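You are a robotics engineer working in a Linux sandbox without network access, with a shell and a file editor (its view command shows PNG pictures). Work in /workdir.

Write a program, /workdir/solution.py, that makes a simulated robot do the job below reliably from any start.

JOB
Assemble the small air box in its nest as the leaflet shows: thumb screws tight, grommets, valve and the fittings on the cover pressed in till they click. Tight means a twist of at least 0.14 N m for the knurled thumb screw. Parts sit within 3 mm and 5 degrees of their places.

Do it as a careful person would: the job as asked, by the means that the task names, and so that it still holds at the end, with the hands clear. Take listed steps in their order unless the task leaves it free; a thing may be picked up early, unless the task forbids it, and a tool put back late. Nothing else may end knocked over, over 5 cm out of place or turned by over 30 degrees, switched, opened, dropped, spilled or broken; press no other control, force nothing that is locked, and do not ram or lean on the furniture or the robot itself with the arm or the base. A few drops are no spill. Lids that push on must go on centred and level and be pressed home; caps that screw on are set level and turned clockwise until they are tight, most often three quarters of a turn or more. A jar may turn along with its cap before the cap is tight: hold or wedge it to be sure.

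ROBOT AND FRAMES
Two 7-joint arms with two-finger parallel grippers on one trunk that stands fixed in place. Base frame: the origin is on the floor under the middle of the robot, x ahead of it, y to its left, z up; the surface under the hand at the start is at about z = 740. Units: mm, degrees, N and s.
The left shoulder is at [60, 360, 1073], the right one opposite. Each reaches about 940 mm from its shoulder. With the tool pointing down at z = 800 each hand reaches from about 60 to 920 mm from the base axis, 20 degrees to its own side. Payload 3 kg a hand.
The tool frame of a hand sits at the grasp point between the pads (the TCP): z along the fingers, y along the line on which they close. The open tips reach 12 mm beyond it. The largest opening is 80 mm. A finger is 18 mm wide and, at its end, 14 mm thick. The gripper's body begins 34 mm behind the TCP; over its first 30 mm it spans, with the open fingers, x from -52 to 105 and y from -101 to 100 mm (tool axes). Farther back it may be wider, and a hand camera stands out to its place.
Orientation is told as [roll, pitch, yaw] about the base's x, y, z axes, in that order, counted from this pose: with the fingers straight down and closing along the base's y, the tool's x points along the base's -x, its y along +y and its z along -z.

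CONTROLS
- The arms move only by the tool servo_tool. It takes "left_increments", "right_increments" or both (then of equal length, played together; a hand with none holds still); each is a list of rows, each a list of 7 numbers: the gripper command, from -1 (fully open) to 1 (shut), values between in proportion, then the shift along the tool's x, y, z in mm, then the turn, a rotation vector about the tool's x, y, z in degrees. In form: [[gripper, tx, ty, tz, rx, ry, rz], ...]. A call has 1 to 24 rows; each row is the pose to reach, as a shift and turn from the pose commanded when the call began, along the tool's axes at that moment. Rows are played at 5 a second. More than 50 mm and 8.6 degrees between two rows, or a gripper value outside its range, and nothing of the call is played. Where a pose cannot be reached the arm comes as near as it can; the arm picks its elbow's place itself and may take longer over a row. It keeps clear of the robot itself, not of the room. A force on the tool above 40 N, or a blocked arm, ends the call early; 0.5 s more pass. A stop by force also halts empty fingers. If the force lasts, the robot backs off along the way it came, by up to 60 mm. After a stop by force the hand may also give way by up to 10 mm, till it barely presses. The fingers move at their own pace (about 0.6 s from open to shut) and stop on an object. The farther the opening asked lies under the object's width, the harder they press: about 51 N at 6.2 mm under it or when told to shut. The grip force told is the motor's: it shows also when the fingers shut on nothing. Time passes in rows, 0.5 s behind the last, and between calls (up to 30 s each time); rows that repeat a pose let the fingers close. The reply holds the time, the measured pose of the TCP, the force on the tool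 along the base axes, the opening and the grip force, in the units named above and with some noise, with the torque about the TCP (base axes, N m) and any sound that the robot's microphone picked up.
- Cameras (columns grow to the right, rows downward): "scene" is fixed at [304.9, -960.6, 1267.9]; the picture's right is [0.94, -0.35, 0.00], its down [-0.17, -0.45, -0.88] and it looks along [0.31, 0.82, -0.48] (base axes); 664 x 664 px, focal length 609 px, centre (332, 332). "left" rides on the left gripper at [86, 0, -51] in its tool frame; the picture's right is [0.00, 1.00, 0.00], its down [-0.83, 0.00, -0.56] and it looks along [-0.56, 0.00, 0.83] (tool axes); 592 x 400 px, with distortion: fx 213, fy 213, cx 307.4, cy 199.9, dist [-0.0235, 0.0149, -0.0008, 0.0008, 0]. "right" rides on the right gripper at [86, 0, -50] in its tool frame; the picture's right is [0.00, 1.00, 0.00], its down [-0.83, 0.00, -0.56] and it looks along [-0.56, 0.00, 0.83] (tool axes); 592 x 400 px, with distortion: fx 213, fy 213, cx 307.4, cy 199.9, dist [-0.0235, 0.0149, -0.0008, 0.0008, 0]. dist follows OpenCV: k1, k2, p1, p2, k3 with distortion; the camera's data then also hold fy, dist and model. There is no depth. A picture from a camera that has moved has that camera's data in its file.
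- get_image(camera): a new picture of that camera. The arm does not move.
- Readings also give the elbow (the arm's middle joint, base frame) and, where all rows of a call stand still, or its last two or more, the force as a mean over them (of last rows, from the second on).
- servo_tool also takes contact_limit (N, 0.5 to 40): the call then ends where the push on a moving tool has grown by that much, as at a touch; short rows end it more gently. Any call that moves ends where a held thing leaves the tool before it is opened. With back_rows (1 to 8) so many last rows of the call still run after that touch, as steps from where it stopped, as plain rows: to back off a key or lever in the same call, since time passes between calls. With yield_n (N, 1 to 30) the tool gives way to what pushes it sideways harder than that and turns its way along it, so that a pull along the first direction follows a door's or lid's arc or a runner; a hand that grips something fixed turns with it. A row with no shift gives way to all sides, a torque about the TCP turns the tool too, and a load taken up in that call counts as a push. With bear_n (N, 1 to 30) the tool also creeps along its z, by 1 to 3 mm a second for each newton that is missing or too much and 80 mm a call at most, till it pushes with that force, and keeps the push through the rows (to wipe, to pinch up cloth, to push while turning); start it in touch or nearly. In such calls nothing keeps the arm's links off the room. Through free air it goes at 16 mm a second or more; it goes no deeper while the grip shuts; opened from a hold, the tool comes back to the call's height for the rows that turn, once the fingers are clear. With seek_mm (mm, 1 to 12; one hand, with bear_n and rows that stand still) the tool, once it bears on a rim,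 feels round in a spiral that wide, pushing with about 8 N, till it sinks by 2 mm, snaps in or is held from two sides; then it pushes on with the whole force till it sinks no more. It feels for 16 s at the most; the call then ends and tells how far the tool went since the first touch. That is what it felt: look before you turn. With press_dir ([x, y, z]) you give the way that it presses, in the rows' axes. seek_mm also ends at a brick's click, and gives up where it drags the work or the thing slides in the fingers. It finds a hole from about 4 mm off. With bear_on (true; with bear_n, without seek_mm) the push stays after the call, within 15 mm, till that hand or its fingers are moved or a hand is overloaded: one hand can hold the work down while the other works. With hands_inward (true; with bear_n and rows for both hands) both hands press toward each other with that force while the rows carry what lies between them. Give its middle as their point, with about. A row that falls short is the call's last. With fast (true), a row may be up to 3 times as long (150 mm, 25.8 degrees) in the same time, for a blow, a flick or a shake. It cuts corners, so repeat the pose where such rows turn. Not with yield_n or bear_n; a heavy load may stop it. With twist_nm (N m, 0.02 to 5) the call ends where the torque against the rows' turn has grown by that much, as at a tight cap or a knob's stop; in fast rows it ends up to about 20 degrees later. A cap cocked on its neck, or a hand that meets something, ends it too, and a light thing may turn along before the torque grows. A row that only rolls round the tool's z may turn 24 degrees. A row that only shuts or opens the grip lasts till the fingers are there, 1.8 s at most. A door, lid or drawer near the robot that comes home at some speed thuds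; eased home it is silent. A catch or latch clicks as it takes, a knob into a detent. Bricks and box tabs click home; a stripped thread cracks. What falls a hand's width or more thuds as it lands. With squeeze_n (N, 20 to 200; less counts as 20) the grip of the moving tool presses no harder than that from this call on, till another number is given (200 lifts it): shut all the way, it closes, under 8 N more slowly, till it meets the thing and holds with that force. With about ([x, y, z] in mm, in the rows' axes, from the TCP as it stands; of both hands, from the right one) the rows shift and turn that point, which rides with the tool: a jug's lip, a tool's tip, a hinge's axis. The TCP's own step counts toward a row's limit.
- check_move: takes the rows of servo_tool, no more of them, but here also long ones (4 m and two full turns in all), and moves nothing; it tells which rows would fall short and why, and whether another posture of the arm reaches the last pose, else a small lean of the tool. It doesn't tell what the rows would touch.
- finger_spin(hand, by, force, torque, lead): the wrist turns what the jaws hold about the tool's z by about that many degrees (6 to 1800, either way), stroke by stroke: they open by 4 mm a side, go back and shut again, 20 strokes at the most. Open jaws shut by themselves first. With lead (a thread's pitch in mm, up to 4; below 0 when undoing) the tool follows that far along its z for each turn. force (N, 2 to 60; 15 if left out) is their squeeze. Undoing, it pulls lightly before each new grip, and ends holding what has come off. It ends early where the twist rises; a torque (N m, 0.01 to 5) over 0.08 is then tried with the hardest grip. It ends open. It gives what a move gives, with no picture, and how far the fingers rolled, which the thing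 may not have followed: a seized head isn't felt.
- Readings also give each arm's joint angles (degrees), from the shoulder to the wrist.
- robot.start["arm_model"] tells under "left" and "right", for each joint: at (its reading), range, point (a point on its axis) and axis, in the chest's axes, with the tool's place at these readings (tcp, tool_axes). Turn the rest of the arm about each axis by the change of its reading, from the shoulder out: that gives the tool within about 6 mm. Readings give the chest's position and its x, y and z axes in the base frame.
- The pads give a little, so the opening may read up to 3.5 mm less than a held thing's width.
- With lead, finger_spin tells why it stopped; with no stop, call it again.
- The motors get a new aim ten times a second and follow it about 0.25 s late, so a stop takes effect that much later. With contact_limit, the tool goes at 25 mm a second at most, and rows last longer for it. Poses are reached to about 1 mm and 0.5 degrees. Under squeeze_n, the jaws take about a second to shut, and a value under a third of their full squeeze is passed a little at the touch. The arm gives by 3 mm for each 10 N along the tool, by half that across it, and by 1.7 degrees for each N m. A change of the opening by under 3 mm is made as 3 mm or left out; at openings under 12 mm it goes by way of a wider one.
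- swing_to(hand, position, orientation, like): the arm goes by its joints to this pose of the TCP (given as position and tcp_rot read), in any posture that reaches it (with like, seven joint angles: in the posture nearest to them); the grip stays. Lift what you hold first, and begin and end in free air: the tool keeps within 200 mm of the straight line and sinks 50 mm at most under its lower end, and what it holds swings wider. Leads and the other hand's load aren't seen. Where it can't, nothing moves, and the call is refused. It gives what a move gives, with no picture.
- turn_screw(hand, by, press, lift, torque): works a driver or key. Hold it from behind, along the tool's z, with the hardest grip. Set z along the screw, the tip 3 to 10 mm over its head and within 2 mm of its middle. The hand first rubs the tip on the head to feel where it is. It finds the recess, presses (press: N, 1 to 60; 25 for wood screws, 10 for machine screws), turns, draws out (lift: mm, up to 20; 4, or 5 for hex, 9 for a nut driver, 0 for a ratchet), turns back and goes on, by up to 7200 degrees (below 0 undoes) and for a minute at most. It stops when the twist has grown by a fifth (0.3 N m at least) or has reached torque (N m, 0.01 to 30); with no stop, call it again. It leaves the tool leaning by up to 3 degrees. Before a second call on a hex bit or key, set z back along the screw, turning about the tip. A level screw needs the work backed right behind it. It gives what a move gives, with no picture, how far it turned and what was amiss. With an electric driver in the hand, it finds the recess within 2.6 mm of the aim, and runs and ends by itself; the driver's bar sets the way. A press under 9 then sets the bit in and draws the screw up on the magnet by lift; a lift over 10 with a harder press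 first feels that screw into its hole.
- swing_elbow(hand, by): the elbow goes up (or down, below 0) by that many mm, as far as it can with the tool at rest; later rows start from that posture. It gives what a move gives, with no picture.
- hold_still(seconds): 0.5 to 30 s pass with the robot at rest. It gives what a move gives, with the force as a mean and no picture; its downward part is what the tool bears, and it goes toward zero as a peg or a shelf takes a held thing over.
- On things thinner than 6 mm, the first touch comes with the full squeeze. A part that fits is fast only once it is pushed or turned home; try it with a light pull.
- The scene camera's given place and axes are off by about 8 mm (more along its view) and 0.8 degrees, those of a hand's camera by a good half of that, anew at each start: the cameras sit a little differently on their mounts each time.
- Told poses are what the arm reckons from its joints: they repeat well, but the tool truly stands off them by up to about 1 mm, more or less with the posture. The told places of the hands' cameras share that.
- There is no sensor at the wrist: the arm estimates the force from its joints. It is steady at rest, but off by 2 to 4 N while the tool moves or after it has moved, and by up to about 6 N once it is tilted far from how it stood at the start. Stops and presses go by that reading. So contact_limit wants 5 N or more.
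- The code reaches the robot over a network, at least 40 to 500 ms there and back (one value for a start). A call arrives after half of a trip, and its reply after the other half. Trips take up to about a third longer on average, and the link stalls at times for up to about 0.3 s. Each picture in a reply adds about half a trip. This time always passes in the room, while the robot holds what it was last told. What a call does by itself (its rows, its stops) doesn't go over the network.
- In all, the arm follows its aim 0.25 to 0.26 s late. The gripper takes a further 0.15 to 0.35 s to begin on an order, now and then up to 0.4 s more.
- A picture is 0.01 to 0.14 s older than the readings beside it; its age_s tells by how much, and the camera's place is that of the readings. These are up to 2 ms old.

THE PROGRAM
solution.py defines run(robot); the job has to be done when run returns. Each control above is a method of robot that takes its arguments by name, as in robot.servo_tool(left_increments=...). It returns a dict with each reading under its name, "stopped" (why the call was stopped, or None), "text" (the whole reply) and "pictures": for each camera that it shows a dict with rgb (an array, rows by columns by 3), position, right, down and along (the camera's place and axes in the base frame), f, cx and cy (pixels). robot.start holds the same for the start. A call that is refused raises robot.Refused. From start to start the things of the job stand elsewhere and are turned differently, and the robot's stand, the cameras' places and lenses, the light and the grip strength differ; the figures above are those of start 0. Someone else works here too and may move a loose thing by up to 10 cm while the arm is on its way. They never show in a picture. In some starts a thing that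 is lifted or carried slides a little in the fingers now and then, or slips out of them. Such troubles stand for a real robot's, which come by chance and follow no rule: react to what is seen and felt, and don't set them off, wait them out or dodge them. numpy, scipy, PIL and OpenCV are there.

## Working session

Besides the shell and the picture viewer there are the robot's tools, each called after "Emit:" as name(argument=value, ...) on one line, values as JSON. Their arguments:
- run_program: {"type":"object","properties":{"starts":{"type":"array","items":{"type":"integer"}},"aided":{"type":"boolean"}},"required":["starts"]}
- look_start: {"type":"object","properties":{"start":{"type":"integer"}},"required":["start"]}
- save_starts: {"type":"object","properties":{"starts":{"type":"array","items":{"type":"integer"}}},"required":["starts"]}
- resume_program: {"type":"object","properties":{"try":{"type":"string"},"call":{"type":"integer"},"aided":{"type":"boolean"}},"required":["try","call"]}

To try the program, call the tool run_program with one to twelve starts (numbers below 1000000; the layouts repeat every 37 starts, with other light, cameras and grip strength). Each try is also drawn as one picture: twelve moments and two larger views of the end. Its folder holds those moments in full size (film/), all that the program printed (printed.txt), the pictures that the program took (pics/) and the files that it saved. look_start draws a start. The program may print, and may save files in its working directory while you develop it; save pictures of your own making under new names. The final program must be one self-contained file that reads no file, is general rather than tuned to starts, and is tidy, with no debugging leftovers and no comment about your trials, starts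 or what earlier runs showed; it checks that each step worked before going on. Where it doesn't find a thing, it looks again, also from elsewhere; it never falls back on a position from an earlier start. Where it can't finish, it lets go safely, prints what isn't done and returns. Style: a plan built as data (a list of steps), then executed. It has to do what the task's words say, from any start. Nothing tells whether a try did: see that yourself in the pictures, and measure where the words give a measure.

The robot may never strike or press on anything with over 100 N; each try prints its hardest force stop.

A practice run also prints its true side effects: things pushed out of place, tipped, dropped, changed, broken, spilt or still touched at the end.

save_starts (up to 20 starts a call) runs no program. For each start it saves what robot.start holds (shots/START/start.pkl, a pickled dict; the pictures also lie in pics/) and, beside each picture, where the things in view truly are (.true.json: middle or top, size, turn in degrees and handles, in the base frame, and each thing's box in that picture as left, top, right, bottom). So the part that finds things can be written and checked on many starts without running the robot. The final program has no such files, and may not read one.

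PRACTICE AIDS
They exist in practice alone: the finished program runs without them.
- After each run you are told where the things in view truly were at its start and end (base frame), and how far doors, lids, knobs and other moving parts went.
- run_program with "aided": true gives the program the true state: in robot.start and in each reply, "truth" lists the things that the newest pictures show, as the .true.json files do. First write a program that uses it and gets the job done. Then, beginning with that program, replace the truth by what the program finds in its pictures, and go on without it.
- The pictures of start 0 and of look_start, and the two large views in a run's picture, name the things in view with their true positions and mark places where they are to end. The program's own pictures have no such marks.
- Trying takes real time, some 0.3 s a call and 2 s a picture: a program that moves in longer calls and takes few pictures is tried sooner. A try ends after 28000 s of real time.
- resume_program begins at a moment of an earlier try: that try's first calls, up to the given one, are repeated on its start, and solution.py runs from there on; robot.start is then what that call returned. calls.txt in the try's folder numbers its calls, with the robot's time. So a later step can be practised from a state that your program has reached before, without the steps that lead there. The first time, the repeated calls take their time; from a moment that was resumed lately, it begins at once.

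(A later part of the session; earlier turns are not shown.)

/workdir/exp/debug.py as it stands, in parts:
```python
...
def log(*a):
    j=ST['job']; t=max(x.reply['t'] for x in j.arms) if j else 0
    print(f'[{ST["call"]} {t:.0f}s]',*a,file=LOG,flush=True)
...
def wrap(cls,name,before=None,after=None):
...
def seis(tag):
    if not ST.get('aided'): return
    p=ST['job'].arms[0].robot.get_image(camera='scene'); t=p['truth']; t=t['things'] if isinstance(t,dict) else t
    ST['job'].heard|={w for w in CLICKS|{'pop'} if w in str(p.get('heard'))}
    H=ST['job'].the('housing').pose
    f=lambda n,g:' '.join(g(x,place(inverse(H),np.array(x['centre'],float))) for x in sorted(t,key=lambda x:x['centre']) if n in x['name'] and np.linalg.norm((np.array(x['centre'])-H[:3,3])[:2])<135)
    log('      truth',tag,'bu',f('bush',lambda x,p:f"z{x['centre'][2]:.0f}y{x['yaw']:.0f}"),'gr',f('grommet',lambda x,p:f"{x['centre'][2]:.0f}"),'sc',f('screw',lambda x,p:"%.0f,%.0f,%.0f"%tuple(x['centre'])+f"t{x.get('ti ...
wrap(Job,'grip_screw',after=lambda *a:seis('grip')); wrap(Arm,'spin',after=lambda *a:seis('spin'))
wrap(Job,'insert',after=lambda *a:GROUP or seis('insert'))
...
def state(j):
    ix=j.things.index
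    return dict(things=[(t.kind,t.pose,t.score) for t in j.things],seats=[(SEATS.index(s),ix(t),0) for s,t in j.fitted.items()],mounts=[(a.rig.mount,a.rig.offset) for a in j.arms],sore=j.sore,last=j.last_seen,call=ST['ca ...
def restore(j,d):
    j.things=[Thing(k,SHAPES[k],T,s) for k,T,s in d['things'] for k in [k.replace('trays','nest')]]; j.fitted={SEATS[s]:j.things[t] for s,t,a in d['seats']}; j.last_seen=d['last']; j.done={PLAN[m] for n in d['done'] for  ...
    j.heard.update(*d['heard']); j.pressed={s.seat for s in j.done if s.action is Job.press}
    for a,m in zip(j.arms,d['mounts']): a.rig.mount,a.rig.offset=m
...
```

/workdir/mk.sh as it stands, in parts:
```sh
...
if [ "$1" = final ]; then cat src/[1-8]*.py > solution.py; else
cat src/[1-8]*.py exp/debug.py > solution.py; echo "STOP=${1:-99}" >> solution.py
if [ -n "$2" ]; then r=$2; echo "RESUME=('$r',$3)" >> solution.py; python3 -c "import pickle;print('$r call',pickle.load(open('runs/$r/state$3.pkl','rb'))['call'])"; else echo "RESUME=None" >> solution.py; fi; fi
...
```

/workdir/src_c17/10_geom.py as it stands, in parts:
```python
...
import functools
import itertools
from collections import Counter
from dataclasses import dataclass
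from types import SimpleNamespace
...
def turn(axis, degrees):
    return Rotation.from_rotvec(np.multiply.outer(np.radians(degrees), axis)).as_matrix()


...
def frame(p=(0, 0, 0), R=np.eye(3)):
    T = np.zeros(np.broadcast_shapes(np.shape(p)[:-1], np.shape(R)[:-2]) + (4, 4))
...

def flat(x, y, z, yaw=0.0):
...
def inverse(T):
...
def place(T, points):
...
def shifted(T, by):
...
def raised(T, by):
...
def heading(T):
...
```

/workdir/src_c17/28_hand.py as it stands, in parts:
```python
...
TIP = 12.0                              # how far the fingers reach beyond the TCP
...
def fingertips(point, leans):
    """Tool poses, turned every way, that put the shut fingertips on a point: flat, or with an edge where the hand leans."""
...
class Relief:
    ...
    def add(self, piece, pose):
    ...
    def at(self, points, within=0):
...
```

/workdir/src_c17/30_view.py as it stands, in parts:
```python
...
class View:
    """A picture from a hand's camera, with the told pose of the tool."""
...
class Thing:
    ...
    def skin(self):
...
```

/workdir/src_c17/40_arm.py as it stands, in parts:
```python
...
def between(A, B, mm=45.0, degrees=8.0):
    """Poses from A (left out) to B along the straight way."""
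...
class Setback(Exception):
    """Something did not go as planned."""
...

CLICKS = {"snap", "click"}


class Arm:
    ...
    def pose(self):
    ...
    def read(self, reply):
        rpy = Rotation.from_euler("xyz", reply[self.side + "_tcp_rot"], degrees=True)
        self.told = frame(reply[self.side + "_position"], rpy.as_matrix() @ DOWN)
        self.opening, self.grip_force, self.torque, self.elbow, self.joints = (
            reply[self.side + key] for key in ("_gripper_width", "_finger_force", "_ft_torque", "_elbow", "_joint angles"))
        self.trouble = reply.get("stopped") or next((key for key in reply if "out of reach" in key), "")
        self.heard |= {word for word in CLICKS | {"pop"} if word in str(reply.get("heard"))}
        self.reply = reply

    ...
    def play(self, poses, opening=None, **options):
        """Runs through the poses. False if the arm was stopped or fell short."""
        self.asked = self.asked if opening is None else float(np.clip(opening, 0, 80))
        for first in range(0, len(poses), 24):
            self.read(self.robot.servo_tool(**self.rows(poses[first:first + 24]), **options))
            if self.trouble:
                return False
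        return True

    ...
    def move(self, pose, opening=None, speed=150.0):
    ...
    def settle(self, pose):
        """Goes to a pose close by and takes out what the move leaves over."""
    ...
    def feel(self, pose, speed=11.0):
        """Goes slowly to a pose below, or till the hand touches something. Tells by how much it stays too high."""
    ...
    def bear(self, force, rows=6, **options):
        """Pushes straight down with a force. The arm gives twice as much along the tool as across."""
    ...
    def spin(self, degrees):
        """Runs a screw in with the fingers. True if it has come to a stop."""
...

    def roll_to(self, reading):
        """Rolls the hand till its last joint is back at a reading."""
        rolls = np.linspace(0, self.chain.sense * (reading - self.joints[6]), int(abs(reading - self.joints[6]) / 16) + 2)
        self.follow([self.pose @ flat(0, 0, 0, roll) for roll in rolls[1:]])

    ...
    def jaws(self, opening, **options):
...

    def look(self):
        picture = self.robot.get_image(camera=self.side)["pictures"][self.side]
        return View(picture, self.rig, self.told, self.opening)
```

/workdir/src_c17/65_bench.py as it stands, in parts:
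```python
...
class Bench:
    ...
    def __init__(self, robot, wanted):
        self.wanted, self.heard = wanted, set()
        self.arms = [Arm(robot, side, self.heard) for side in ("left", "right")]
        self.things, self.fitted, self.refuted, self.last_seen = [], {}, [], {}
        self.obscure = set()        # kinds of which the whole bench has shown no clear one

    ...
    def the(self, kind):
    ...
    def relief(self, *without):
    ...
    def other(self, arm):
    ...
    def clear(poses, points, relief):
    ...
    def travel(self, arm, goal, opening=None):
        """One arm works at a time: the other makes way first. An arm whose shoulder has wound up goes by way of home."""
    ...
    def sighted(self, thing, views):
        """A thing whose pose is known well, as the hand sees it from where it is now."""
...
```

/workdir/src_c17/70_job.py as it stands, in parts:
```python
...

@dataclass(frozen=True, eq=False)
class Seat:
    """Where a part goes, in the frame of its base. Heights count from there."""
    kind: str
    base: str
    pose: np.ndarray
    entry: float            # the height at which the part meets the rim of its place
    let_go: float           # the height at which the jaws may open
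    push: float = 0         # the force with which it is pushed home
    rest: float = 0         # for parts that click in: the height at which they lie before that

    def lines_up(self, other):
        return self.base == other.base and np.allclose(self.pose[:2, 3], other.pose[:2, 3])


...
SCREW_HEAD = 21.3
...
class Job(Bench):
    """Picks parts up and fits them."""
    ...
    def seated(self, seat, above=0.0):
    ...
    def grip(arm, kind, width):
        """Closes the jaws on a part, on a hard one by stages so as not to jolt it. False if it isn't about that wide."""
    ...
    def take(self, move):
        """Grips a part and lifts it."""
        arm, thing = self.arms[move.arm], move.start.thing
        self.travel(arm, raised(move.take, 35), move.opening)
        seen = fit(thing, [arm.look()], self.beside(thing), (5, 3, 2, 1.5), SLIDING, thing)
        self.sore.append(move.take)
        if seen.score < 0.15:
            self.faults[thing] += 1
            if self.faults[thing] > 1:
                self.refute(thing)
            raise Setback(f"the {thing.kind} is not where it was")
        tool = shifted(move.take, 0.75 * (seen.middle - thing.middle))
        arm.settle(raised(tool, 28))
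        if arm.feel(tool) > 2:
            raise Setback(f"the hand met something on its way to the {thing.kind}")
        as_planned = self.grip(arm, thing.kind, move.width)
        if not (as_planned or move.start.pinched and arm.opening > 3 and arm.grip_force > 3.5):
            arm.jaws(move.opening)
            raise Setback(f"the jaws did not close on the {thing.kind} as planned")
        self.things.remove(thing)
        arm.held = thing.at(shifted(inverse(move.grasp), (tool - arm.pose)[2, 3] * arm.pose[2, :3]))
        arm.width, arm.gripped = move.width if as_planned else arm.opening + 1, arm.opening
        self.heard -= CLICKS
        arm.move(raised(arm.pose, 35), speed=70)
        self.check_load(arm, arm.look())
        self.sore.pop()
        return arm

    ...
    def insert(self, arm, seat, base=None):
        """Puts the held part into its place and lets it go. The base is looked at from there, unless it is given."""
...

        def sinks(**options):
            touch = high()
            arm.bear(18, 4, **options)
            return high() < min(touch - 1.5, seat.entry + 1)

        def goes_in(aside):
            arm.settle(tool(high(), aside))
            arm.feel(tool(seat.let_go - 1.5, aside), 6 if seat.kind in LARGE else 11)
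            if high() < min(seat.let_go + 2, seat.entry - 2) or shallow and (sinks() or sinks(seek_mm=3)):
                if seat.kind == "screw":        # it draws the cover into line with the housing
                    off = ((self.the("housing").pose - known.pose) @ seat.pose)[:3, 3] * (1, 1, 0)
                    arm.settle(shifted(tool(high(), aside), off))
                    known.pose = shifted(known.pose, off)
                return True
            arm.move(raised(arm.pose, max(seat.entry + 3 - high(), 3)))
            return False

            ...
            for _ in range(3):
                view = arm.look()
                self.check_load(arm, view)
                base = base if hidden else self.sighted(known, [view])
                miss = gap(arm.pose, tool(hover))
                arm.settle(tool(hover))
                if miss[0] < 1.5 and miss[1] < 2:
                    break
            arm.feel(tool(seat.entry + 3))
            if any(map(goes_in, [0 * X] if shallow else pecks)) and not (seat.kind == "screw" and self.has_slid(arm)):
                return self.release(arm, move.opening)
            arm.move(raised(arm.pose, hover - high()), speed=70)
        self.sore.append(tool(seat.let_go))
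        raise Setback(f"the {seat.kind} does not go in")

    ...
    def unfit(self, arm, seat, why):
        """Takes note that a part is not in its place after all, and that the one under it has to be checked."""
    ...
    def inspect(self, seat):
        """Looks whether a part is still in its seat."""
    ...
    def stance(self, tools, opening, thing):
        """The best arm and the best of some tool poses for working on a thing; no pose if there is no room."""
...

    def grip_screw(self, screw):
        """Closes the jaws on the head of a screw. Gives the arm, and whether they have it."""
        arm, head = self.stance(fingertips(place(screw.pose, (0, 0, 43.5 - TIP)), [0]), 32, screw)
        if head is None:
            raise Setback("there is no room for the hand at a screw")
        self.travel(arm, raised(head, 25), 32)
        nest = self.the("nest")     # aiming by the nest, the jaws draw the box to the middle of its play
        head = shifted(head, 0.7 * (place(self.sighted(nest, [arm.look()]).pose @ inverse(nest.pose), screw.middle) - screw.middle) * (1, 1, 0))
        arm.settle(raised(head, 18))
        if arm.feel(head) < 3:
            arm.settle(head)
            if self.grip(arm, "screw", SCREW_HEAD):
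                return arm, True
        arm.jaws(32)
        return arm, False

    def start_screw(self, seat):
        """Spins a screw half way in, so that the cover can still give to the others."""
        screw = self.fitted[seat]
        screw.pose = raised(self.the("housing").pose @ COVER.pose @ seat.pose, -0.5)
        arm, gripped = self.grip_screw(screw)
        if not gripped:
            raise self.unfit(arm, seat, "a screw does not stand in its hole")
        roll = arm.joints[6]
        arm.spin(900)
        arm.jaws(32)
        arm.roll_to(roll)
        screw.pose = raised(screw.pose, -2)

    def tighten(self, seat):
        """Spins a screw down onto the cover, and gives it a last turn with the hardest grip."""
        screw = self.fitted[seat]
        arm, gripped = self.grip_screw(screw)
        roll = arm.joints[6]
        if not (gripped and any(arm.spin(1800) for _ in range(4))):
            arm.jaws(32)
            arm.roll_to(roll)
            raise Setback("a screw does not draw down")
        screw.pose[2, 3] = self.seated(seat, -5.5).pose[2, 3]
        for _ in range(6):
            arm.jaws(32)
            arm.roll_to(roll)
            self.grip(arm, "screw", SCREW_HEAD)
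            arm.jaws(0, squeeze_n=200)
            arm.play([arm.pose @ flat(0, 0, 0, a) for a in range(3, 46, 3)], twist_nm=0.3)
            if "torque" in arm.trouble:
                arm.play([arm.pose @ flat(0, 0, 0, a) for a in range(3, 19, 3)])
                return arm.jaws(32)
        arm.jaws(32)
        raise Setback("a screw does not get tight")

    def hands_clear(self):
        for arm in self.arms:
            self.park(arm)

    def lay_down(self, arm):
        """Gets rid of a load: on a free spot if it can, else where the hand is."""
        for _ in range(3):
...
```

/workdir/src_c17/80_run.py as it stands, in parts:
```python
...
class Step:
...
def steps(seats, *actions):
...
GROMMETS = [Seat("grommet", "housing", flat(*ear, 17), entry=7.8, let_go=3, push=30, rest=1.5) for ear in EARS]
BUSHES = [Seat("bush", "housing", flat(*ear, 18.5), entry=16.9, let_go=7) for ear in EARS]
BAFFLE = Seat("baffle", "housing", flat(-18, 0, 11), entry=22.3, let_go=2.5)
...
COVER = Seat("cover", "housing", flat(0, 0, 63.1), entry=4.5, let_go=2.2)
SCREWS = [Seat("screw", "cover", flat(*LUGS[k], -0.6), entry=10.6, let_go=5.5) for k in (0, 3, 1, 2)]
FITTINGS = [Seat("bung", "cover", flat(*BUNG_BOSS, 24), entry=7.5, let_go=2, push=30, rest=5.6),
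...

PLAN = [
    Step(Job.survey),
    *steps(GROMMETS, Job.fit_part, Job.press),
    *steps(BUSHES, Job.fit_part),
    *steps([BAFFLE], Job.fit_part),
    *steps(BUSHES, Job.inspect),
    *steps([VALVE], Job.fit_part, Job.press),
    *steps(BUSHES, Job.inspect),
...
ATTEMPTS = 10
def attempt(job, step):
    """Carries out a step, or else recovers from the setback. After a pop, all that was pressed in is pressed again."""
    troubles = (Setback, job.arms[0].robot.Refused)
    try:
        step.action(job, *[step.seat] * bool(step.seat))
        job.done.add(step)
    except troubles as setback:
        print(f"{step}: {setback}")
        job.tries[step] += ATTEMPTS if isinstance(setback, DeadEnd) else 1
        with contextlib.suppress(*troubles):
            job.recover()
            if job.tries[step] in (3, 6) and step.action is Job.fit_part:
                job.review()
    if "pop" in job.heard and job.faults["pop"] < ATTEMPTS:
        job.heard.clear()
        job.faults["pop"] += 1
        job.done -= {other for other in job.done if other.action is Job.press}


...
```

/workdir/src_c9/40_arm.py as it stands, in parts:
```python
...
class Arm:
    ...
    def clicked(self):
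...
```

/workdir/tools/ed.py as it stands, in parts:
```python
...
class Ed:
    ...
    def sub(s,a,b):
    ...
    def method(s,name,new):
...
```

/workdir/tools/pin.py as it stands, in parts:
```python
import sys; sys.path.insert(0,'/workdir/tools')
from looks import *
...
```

```bash
cd /workdir; cat > /tmp/e1.py <<'E'
import sys; sys.path.insert(0,'/workdir/tools')
from ed import Ed
with Ed('src/10_geom.py') as e: e.sub("import itertools\n","import itertools\nimport re\n")
with Ed('src/40_arm.py') as e:
    e.sub('''CLICKS = {"snap", "click"}
''','''@dataclass
class Hearing:
    """What the microphone has picked up: a part clicks as it goes home, and pops as it comes out again."""
    clicked: bool = False
    popped: bool = False
    loose: int = 0          # the pops that no click has made up for

    def note(self, reply):
        for sound in re.findall("snap|click|pop", str(reply.get("heard"))):
            if sound == "pop":
                self.popped, self.loose = True, self.loose + 1
            else:
                self.clicked, self.loose = True, max(self.loose - 1, 0)
''')
    e.sub('''        self.heard |= {word for word in CLICKS | {"pop"} if word in str(reply.get("heard"))}
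''','''        self.heard.note(reply)
''')
    e.sub('''        for first in range(0, len(poses), 24):
''','''        poses = between(self.pose, poses[0], 48, 8.3) + poses[1:]
        for first in range(0, len(poses), 24):
''')
    e.sub('''int(abs(reading - self.joints[6]) / 16) + 2)''','''int(abs(reading - self.joints[6]) / 22) + 2)''')
    e.sub('''    def roll_to(self, reading):''','''    def twirl(self, top):
        """Turns a screw by most of a turn, with the shut fingertips bearing on it. Tells how high over the top they met it."""
        def over(height):
            return frame(top[:3, 3] + height * Z, turn(Z, heading(self.pose) - heading(top)) @ top[:3, :3])

        self.roll_to(self.chain.sense * (self.chain.rolls[0] + 12))
        high = self.feel(raised(over(self.pose[2, 3] - top[2, 3]), top[2, 3] - 9 - self.pose[2, 3])) - 9
        if -7.5 < high < 4:
            self.play([self.pose @ flat(0, 0, 0, roll) for roll in (8, *range(31, 300, 22))], bear_n=6)
        self.move(over(high + 3))
        return high

    def roll_to(self, reading):''')
    e.sub('''self.feel(raised(over(self.pose[2, 3] - top[2, 3]), top[2, 3] - 9 - self.pose[2, 3])) - 9''','''self.feel(over(-9)) - 9''')
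    e.method('look','''
    def look(self):
        reply = self.robot.get_image(camera=self.side)
        self.heard.note(reply)
        return View(reply["pictures"][self.side], self.rig, self.told, self.opening)
''')
with Ed('src/65_bench.py') as e: e.sub("wanted, set()\n        self.arms","wanted, Hearing()\n        self.arms")
with Ed('src/70_job.py') as e:
    e.sub('''        self.heard -= CLICKS
        arm.move(raised(arm.pose, 35), speed=70)''','''        self.heard.clicked = False
        arm.move(raised(arm.pose, 35), speed=70)''')
    e.sub('''        def sinks(**options):
            touch = high()
            arm.bear(18, 4, **options)
            return high() < min(touch - 1.5, seat.entry + 1)
''','''        def sinks():
            touch = high()
            arm.bear(18, 4)
            if not self.heard.clicked and high() > max(touch - 0.9, seat.entry - 2):
                arm.bear(18, 4, seek_mm=3)
            return self.heard.clicked or high() < seat.entry + 1
''')
    e.sub('''            if high() < min(seat.let_go + 2, seat.entry - 2) or shallow and (sinks() or sinks(seek_mm=3)):''',
          '''            if self.heard.clicked or high() < min(seat.let_go + 2, seat.entry - 2) or shallow and sinks():''')
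    e.sub('''                    arm.settle(shifted(tool(high(), aside), off))''','''                    arm.settle(shifted(tool(seat.let_go, aside), off))''')
    e.sub('''            arm.feel(tool(seat.entry + 3))
''','''            self.heard.clicked = False
            arm.feel(tool(seat.entry + 3))
''')
    e.sub('''        self.heard.clicked = False
        arm.move(raised(arm.pose, 35), speed=70)''','''        arm.move(raised(arm.pose, 35), speed=70)''')
    e.method('press','''
    def press(self, seat, paces=(1, 2.5, 4.5)):
        """Pushes a part home with the shut fingertips, harder and harder till it has clicked. A grommet may bear its bush."""
        upper = next((other for other in self.fitted if other.kind == "bush" and other.lines_up(seat)), seat)
        thing, home, again = self.fitted[upper], self.seated(upper), seat in self.pressed
        top = place(home.pose, (0, 0, thing.shape.skin[:, 2].max()))
        arm, tool = self.stance(fingertips(top, (0, -12, 12, -24, 24)), 0, thing)
        if tool is None or self.relief(thing).at(top) > top[2]:     # it was pressed before, and has since been built over
            return
        if again and seat is upper and seat.kind == "grommet":
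            self.inspect(seat)
        self.travel(arm, raised(tool, seat.entry + 5), 0)
        if again and not self.heard.loose:
            return
        self.heard.clicked &= not again
        high = arm.feel(raised(tool, -4)) - 4
        if -3 < high < seat.rest + 3 and not (again and self.heard.clicked):
            arm.bear(seat.push, 8)
            for pace in paces if seat.rest else ():
                if not (self.heard.clicked or again and seat.rest > 3) or arm.pose[2, 3] - tool[2, 3] > 3:
                    arm.bear(15)
                    arm.play([raised(arm.pose, -depth) for depth in np.arange(pace, 16, pace)])
                    arm.bear(8)
            high = arm.pose[2, 3] - tool[2, 3]
        arm.move(raised(tool, 25), speed=70)
        leeway, self.heard.clicked = 3.5 if seat.rest and self.heard.clicked else 2.4, False
        if abs(high) > leeway:
            raise self.unfit(arm, upper, f"the {upper.kind} does not sit as deep as it should")
        thing.pose = home.pose
        self.pressed.add(seat)

    def mend(self):
        """After a pop: looks whether the bushes are still in, and presses the parts that click till it is made up for."""
        if self.heard.popped:
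            for seat in [seat for seat in self.fitted if seat.kind == "bush"]:
                self.inspect(seat)
            self.heard.popped = False
            for paces, seat in itertools.product(((), (1,)), [seat for seat in self.fitted if seat.rest and seat in self.pressed]):
                if self.heard.loose:
                    self.press(seat, paces)
            self.heard.loose *= self.heard.popped
''')
    e.method('grip_screw','''
    def reach_screw(self, seat):
        """Takes the shut fingers to over a screw. Gives the arm, and its pose on the head of one not yet turned in."""
        screw, nest = self.fitted[seat], self.the("nest")
        screw.pose = self.the("housing").pose @ COVER.pose @ seat.pose
        arm, head = self.stance(fingertips(place(screw.pose, (0, 0, 39 - TIP)), [0]), 32, screw)
        if head is None:
            raise Setback("there is no room for the hand at a screw")
        self.travel(arm, raised(head, 32), 32)
        off = place(self.sighted(nest, [arm.look()]).pose @ inverse(nest.pose), screw.middle) - screw.middle
        top = shifted(raised(head, TIP + 4), 0.7 * off * (1, 1, 0))
        arm.move(raised(top, 15), 0)
        return arm, top
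''')
    e.method('start_screw','''
    def start_screw(self, seat):
        """Runs a screw less than half way in, so that the cover can still give to the others."""
        arm, top = self.reach_screw(seat)
        roll, heights = arm.joints[6], [arm.twirl(top)]
        while -7.5 < heights[-1] < 4 and heights[-1] > max(heights[0] - 1, -3) and len(heights) < 7:
            heights.append(arm.twirl(top))
        arm.roll_to(roll)
        if not -7.5 < heights[-1] < 4:
            raise self.unfit(arm, seat, "a screw does not stand in its hole")
''')
    e.method('tighten','''
    def tighten(self, seat):
        """Runs a screw down onto the cover, and gives it a last turn with the hardest grip."""
        arm, top = self.reach_screw(seat)
        roll, heights = arm.joints[6], [arm.twirl(top) for _ in range(5)]
        arm.roll_to(roll)
        if not -7.5 < heights[-1] < 4:
            raise self.unfit(arm, seat, "a screw does not stand in its hole")
        arm.jaws(32)
        arm.feel(raised(top, heights[-1] - TIP))
        arm.settle(raised(top, heights[-1] - TIP))
        if not (self.grip(arm, "screw", SCREW_HEAD) and any(arm.spin(1800) for _ in range(4))):
            arm.jaws(32)
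            arm.roll_to(roll)
            raise Setback("a screw does not draw down")
        self.fitted[seat].pose[2, 3] = self.seated(seat, -5.5).pose[2, 3]
        for _ in range(6):
            arm.jaws(32)
            arm.roll_to(roll)
            self.grip(arm, "screw", SCREW_HEAD)
            arm.jaws(0, squeeze_n=200)
            arm.play([arm.pose @ flat(0, 0, 0, a) for a in range(3, 46, 3)], twist_nm=0.3)
            if "torque" in arm.trouble:
                arm.play([arm.pose @ flat(0, 0, 0, a) for a in range(3, 19, 3)])
                return arm.jaws(32)
        arm.jaws(32)
        raise Setback("a screw does not get tight")
''')
with Ed('src/80_run.py') as e:
    e.sub('entry=16.9, let_go=7)','entry=16.9, let_go=10, push=30)')
    e.sub('entry=10.6, let_go=5.5)','entry=10.6, let_go=8.2)')
    e.sub('''    *steps(BUSHES, Job.fit_part),
    *steps([BAFFLE], Job.fit_part),
    *steps(BUSHES, Job.inspect),
''','''    *steps(BUSHES, Job.fit_part, Job.press),
    MEND,
    *steps([BAFFLE], Job.fit_part),
''')
    e.sub('''
PLAN = [''','''MEND = Step(Job.mend)

PLAN = [''')
    e.sub('''After a pop, all that was pressed in is pressed again."""''','''A pop calls for mending before the work goes on."""''')
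    e.sub('''    if "pop" in job.heard and job.faults["pop"] < ATTEMPTS:
        job.heard.clear()
        job.faults["pop"] += 1
        job.done -= {other for other in job.done if other.action is Job.press}
''','''    if job.heard.popped and MEND in job.done and job.faults[MEND] < ATTEMPTS:
        job.faults[MEND] += 1
        job.done.remove(MEND)
''')
with Ed('exp/debug.py') as e:
    e.sub('''    ST['job'].heard|={w for w in CLICKS|{'pop'} if w in str(p.get('heard'))}
''','''    ST['job'].heard.note(p)
''')
    e.sub('''heard=[j.heard])''','''heard=dict(vars(j.heard)))''')
    e.sub('''j.heard.update(*d['heard']);''','''isinstance(d['heard'],dict) and vars(j.heard).update(d['heard']);''')
    e.sub('''wrap(Job,'grip_screw',after=lambda *a:seis('grip')); wrap(Arm,'spin',after=lambda *a:seis('spin'))''','''wrap(Arm,'twirl',after=lambda c,r,arm,T:log(f'    twirl {r:.1f}'))''')
    e.sub('''lambda arm,T,*a''','''lambda arm,T,*a''') if 0 else None
E
python3 /tmp/e1.py && ./mk.sh; f(){ awk -v a=$2 -v b=$3 '{c=substr($1,2)+0} c>=a&&c<=b' runs/$1/log.txt | grep -v "sighted\|look over\|swing\|squash\|stance" | cut -c1-${4:-150}; echo; }; f 054_start158 853 1130 | cut -d' ' -f1,3- | head -70
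```

```text
[853      heard pop
[853      stopped: stopped in row 1 (right hand): the held thing left the tool; the commanded pose is now the measured one
[854     grip True w20.6/21.3 gf37.7
[855       truth grip bu z771y177 z771y76 gr 766 766 sc 637,-20,824t0 co 561,51,832 ho 560,50
[856     spin 900.0 z842.8 other [0.2, 0.2, -1.5]
[857       truth spin bu z771y177 z771y76 gr 766 766 sc 637,-21,822t0 co 562,51,832 ho 560,50
[860       truth  bu z771y177 z771y76 gr 766 766 sc 637,-21,822t0 co 562,51,832 ho 560,50
[860 STEP 2 press grommet try 1 cpu 145
[866   inspected bush[524.5 167.7 776.2] t0 s0.00 [-117.9  -35.3   23.7]
[881   measured bush[523.6 168.4 778.2] t4 s0.00 local [-118.7  -36.1   38.2] moved 2.3 4 (was s0.56)
[881   REFUTED bush[525.3 167.2 777.3] t0 s0.56
[881 !! press (grommet): the bush has left its place
[883       truth  bu z771y177 z771y76 gr 766 766 sc 637,-21,822t0 co 562,51,832 ho 
[883 STEP 2 press grommet try 2 cpu 147
[888   inspected grommet[525.9 168.3 769.6] t0 s0.20 [-118.5  -33.8   20.6]
[893     feel -0.1 z784.5 xy[ 0.6 -0.1] 
[901   measured grommet[525.6 171.9 758.2] t149 s0.29 local [-122.1  -34.2   18.2] moved 8.8 149 (was s0.41)
[910   measured grommet[527.3 168.7 757.1] t180 s0.39 local [-119.   -32.4   17.1] moved 9.1 180 (was s0.41)
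[910 !! press (grommet): the grommet does not sit as deep as it should
[912       truth  bu z771y177 z771y76 gr 766 766 sc 637,-21,822t0 co 562,50,832 ho 
[912 STEP 1 fit_part grommet try 1 cpu 150
[918   measured grommet[528.2 168.3 757.4] t180 s0.40 local [-118.6  -31.5   17.4] moved 1.0 0 (was s0.39)
[926   measured grommet[528.5 168.6 757.9] t180 s0.38 local [-118.9  -31.2   17.9] moved 1.4 0 (was s0.39)
[926   way L* w13/33 u24y85-u24y16 t180 (11.1/11.3)
[933     feel -0.5 z773.5 xy[0.3 0.4] 
[935     grip False w29.6/13.0 gf30.3
[937     load [0. 0. 0.] [0. 0. 0.] NOFIT w29.6 gf30.4
[937   set_down
[939      stopped: stopped in row 4 (left hand): the held thing left the tool; the commanded pose is now the measured one
[939 !! fit part (grommet): the grommet has slipped from the hand
[940      heard pop
[942      heard snap
[959   measured screw[509.1 226.  750.7] t90 s0.47 local [-176.3  -50.6   10.7] moved 1.9 2 (was s0.62)
[959   stock(8 views): grommet[576.1 242.7 748.3] t61 s0.68 bush[538.6 233.8 745.8] t80 s0.55 | missing []
[959 STEP 1 fit_part grommet try 2 cpu 186
[965   measured grommet[576.  242.6 749.2] t61 s0.61 local [-192.9   16.3    9.2] moved 0.9 0 (was s0.68)
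[965   way L w22/36 d13r13y12-u60y75 t0H (1.2/4.3)
[974      heard pop
[974     feel 15.6 z776.5 xy[-0.   0.3] touch
[974 !! fit part (grommet): the hand met something on its way to the grommet
[975 STEP 1 fit_part grommet try 3 cpu 187
[985   measured grommet[575.9 242.4 749. ] t60 s0.61 local [-192.7   16.2    9. ] moved 0.3 2 (was s0.61)
[985   way L w22/36 u26r13y4-d7y-120 t90 (0.8/0.9) > L w22/36 u45y60-d45y-105 t0H (0.9/2.0)
[992     feel 11.4 z774.2 xy[0.4 0.3] touch
[992 !! fit part (grommet): the hand met something on its way to the grommet
[1082   measured cap[ 773.4 -372.3  760.2] t17 s0.77 local [422.  213.6  20.2] moved 0.7 3 (was s0.62)
[1082   measured bung[ 727.8 -105.1  750.5] t0 s0.72 local [154.9 168.   10.5] moved 0.2 0 (was s0.70)
[1082   measured elbow[ 744.8 -196.   760.2] t0 s0.64 local [245.8 185.   20.2] moved 0.2 0 (was s0.62)
[1082   measured straightener[ 829.8 -277.   753. ] t0 s0.65 local [326.8 270.   13. ] moved 0.1 0 (was s0.65)
[1082   measured screw[509.  225.6 750.6] t90 s0.50 local [-175.9  -50.7   10.6] moved 0.7 1 (was s0.62)
[1082   measured screw[ 802.5 -223.7  747.9] t75 s0.57 local [273.5 242.7   7.9] moved 0.7 1 (was s0.54)
[1082   measured screw[662.2 233.7 747.9] t75 s0.54 local [-183.9  102.4    7.9] moved 1.1 0 (was s0.49)
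[1082   measured sensor[ 515.6 -159.6  749.4] t90 s0.50 local [209.3 -44.2   9.4] moved 1.1 1 (was s0.50)
[1082   measured grommet[576.2 242.6 749.4] t67 s0.54 local [-192.8   16.5    9.4] moved 0.5 7 (was s0.61)
[1082   measured bush[538.4 233.7 745.8] t80 s0.48 local [-184.   -21.3    5.8] moved 0.4 1 (was s0.55)
[1082   stock(40 views): | missing []
[1082 STEP 1 fit_part grommet try 4 cpu 231
[1093   measured grommet[576.  242.5 749. ] t61 s0.61 local [-192.8   16.2    9. ] moved 0.1 2 (was s0.61)
[1093   way L w22/36 d26r13y-174-u7y-90 t90 (0.8/0.9) > L w22/36 u45y-90-d45y-105 t0H (0.9/2.0)
[1102     feel 9.3 z772.1 xy[1.3 0.8] touch
[1102 !! fit part (grommet): the hand met something on its way to the grommet
[1103 STEP 1 fit_part grommet try 5 cpu 263
[1111   measured grommet[575.9 242.6 748.9] t60 s0.63 local [-192.8   16.2    8.9] moved 0.2 1 (was s0.61)
[1111   way L w22/36 d13r13y-169-u30y-90 t90 (1.2/1.5) > L w22/36 u45y-90-d45y-105 t0H (0.9/2.0)
[1120     feel 10.1 z770.7 xy[ 0.4 -0.1] touch
[1120 !! fit part (grommet): the hand met something on its way to the grommet
[1121 STEP 1 fit_part grommet try 6 cpu 292
```

```bash
cd /workdir; ls runs/054_start158/pics | awk -F_ '$1>955 && $1<1000' | tr '\n' ' '; cat tools/pic.py | head -30; grep -n "def judged" -A32 src/50_find.py; grep -n "def at_rest" -A30 src/50_find.py
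```

```text
958_left.json 958_left.png 960_left.json 960_left.png 962_scene.json 962_scene.png 964_left.json 964_left.png 966_left.json 966_left.png 968_left.json 968_left.png 970_left.json 970_left.png 972_left.json 972_left.png 974_left.json 974_left.png 976_left.json 976_left.png 979_left.json 979_left.png 987_left.json 987_left.png 991_left.json 991_left.png 994_left.json 994_left.png 997_left.json 997_left.png 999_left.json 999_left.png from looks import *; import os
# pic.py RUN CALL.. : pictures (with models) taken at or after these calls; prefix z = zoom on held/nearest thing
run=sys.argv[1]; L=looks(run); ims=[]
for a in sys.argv[2:]:
    z=a[0] in 'zn'; c=int(a.lstrip('zn')); x=next(x for x in L if x['call']>=c); v=view_of(x); T=things_of(x); h=held_of(x)
    f=h or min((t for t in T if t.kind not in FIXED),key=lambda t:np.linalg.norm((t.middle-x['tool'][:3,3])[:2]))
    im=overlay(v,[] if a[0]=='n' else [f],focus=f,size=400,pad=2.2,gain=1.4) if z else overlay(v,[t for t in T if t.kind not in SCENERY]*bool(os.environ.get('OV'))+[h]*bool(h and os.environ.get('OV')),focus=f,s=1,gain=1.4)
    cv2.putText(im,f"{x['call']} {x['who']}",(2,14),0,0.5,(0,255,255),1); ims.append(im)
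mont(ims,4 if z else 3,'v/b.png',1)
252:def judged(thing, views, others, relief):
253-    """The thing, its score lowered if little of it shows, if its colour is wrong, or if it couldn't lie so."""
254-    right = seen = 0
255-    for view in views:
256-        points, normals = thing.skin[::3], thing.shape.skin_normals[::3] @ thing.pose[:3, :3].T
257-        keep = (np.sum(normals * unit(view.eye - points), 1) > 0.3) & view.shows(points)
258-        for other in others:
259-            keep[keep] = ~other.hides(points[keep], view.eye)
260-        colours, own = view.colours(view.project(points[keep])), thing.shape.skin_colours[::3][keep]
261-        right += np.where(own == "blue", has_colour(colours, "blue"), has_colour(colours, SMALL[thing.kind])).sum()
262-        seen += keep.sum()
263-    core = place(thing.pose, thing.shape.skin - 1.7 * thing.shape.skin_normals)
264-    sunk = np.any([thing.skin[:, 2] < TABLE - 2.5] + [o.shape.blocks(place(inverse(o.pose), core), 0.3) for o in others], 0)
265-    afloat = np.min(thing.skin[:, 2] - relief.at(thing.skin, 2))
266-    colour, shown = right / (seen + 1), seen / max(len(views), 1) / len(thing.shape.skin[::3])
267-    thing.score *= min(1, colour / 0.65) * min(1, shown / 0.16) ** 0.5 * np.exp(-10 * max(sunk.mean() - 0.02, 0) - max(afloat - 3, 0) / 15)
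268-    return thing
269-
270-
271-def at_rest(thing, views, others, relief):
272-    """The thing in a nearby pose in which it could rest on a level floor, if the views bear that out."""
273-    axis, found = thing.pose[:3, 2], [thing]
274-    for lean in (a for a in (0, 180, *LYING.get(thing.kind, [90])) if abs(a - tilt(thing.pose)) < 18):
275-        across = unit(np.cross(Z, axis + 1e-6 * X))
276-        rest = thing.at(twisted(thing.pose, turn(across, lean - tilt(thing.pose)), thing.middle))
277-        drop = np.min(rest.skin[:, 2] - relief.at(rest.skin))
278-        for aside in (0, -3, 3) if thing.kind in ("screw", "bush") and 0 < lean < 180 else (0,):
279-            guess = rest.at(shifted(rest.pose, aside * across - drop * Z * (abs(drop) < 4)))
280-            found.append(judged(fit(guess, views, others, (3, 2, 2, 1.5), RESTING if abs(drop) < 4 else LEVEL),
281-                                views, others, relief))
282-    return max(found, key=lambda t: t.score * (0.83 if t is thing else 1))
283-
284-
271:def at_rest(thing, views, others, relief):
272-    """The thing in a nearby pose in which it could rest on a level floor, if the views bear that out."""
273-    axis, found = thing.pose[:3, 2], [thing]
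274-    for lean in (a for a in (0, 180, *LYING.get(thing.kind, [90])) if abs(a - tilt(thing.pose)) < 18):
275-        across = unit(np.cross(Z, axis + 1e-6 * X))
276-        rest = thing.at(twisted(thing.pose, turn(across, lean - tilt(thing.pose)), thing.middle))
277-        drop = np.min(rest.skin[:, 2] - relief.at(rest.skin))
278-        for aside in (0, -3, 3) if thing.kind in ("screw", "bush") and 0 < lean < 180 else (0,):
279-            guess = rest.at(shifted(rest.pose, aside * across - drop * Z * (abs(drop) < 4)))
280-            found.append(judged(fit(guess, views, others, (3, 2, 2, 1.5), RESTING if abs(drop) < 4 else LEVEL),
281-                                views, others, relief))
282-    return max(found, key=lambda t: t.score * (0.83 if t is thing else 1))
283-
284-
285-def best_near(kind, centre, views, known, relief):
286-    """A part's best pose near a point."""
287-    probe = Thing(kind, SHAPES[kind], frame(centre - SHAPES[kind].middle + 6 * Z))
288-    others = [t for t in known if np.linalg.norm(t.middle - centre) < t.shape.radius + 50]
289-    views = nearest_views(probe, views, 6, others)
290-    guesses = guesses_near(kind, centre, min(relief.at(centre, 12), centre[2] + 8), views[:4])
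291-    found = [fit(t, views, others, (4, 3, 2, 1.5)) for t in guesses] \
292-        + [fit(t, views, others, (2, 1.5), LEVEL) for t in guesses_in_holes(kind, centre, others)]
293-    best = max((judged(t, views, others, relief) for t in found), key=lambda t: t.score, default=probe)
294-    return at_rest(best, views, others, relief) if best.score > 0.2 else best
295-
296-
297-def find_small(wanted, views, known, box, refuted=()):
298-    """The small parts in a region, but for the refuted ones; wanted tells how many of each kind there are at most."""
299-    def mark(view, uv):
300-        return sample(marks[view], uv, cv2.INTER_NEAREST)
301-
```

```bash
cd /workdir; export OMP_NUM_THREADS=1; (cd tools; python3 pic.py 054_start158 960 970 974 987 991 2>&1 | tail -3); ls v/b.png tools/v/b.png 2>/dev/null; cat tools/looks.py
```

```text
v/b.png
from dev import *
import json
def looks(run):
    d=sorted(glob.glob(f'/workdir/runs/{run}*'))[0]; out=[]
    with open(d+'/looks.pkl','rb') as f:
        while True:
            try: x=pickle.load(f)
            except EOFError: break
            x['dir']=d; out.append(x)
    P=sorted((p for p in glob.glob(d+'/pics/*.png') if re.search(r'/\d+_(left|right).png',p) and '/000_' not in p),key=lambda p:int(p.split('/')[-1].split('_')[0]))
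    for x,p in zip(out,P[max(len(P)-len(out),0):] if len(P)>len(out)+1 else P): x['png']=p
    return out
def view_of(x,mount=None):
    p=x['png']; j=json.load(open(p[:-4]+'.json')); j['rgb']=cv2.imread(p)[...,::-1].copy()
    v=View(j,rig_of(x['mount']) if mount is None else mount,x['tool'],x['opening']); v.call=x['call']; v.who=x['who']; v.side=x['side']
    if 'told' in x: v.told=x['told']
    return v
def things_of(x): return [Thing(k,SHAPES[k],T.astype(float),1) for k,T in x['things'] for k in [k.replace('trays','nest')]]
def held_of(x): return x['held'] and Thing(x['held'][0],SHAPES[x['held'][0]],shifted(x['tool'],rig_of(x['mount']).offset)@x['held'][1])
def dT(T):
    R=T[:3,:3]; l=angle(R[:,2],-Z); return f"{'u' if R[2,0]>0 else 'd'}{l:.0f}"+(f"r{abs(angle(R[:,1],Z)-90):.0f}" if abs(R[2,1])>.1 else '')+f"y{heading(T@frame(R=DOWN)):.0f}"
def dway(r): return r and ' > '.join(f'{"LR"[m.arm]}{"*"*m.start.pinched} w{m.width:.0f}/{m.opening:.0f} {dT(m.take)}-{dT(m.give)} t{tilt(m.end.thing.pose):.0f}{"H"*bool(m.end.seat)} ({m.effort:.1f}/{m.price:.1f})' for m in r)
def fake_job(start,things):
    j=Job(SimpleNamespace(start=start),Counter(s.seat.kind for s in PLAN if s.action is Job.fit_part)); j.things=things; return j
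def job_at(run,call):
    x=[x for x in looks(run) if x['call']<=call][-1]; return fake_job(pickle.load(open(sorted(glob.glob(x['dir']+'/state*.pkl'))[0],'rb'))['start'],things_of(x))
def dsite(s):
    p=(s.prices+s.grasps[2]).min(0); out={}
    for k in np.argsort(p):
        if p[k]<np.inf: G=s.grasps[0][k]; out.setdefault((round(s.grasps[1][k]),round(np.degrees(np.arctan2(G[2,0],-G[2,2])))),round(p[k],1))
    return ' '.join(f'w{w}a{a}:{v}' for (w,a),v in sorted(out.items()))
```

View /workdir/v/b.png

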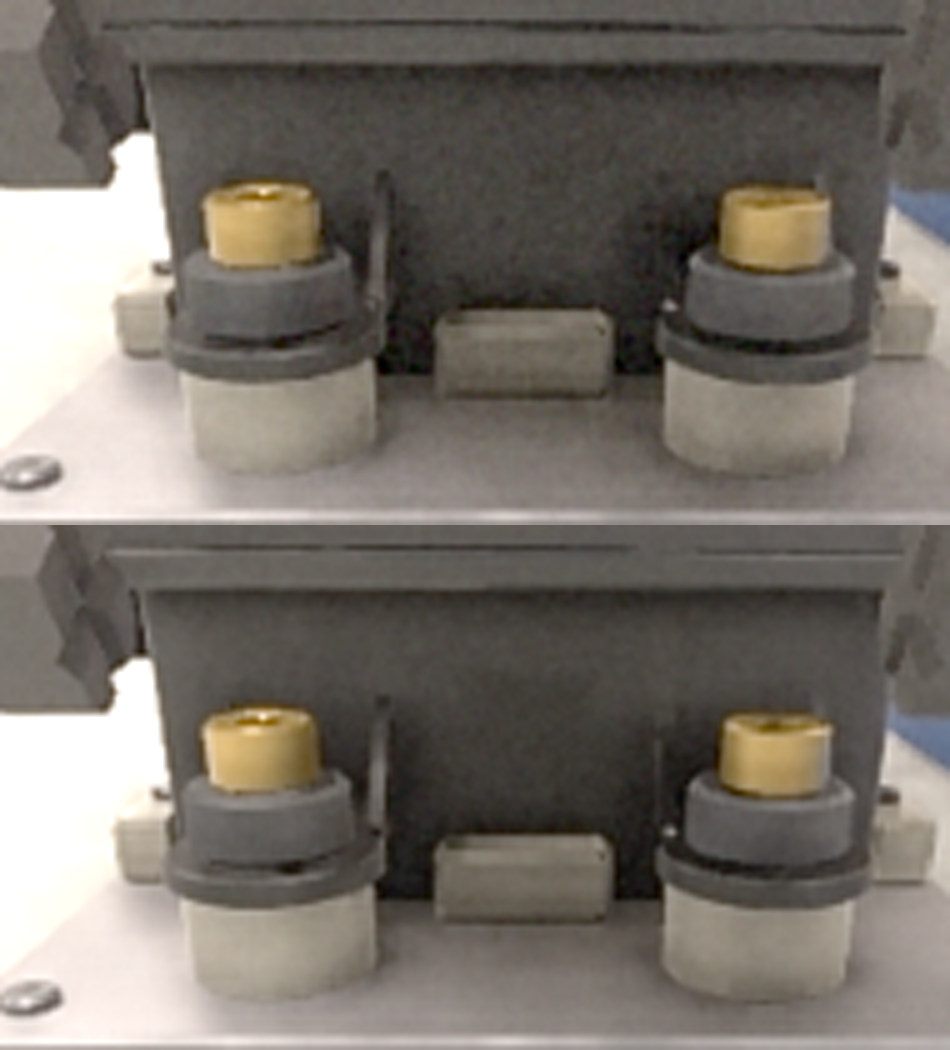

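```bash
cd /workdir; export OMP_NUM_THREADS=1; OV=1 python3 tools/pic.py 054_start158 962 964 984 991 1101 1119 2>&1 | tail -3
```

```text
(no output)
```

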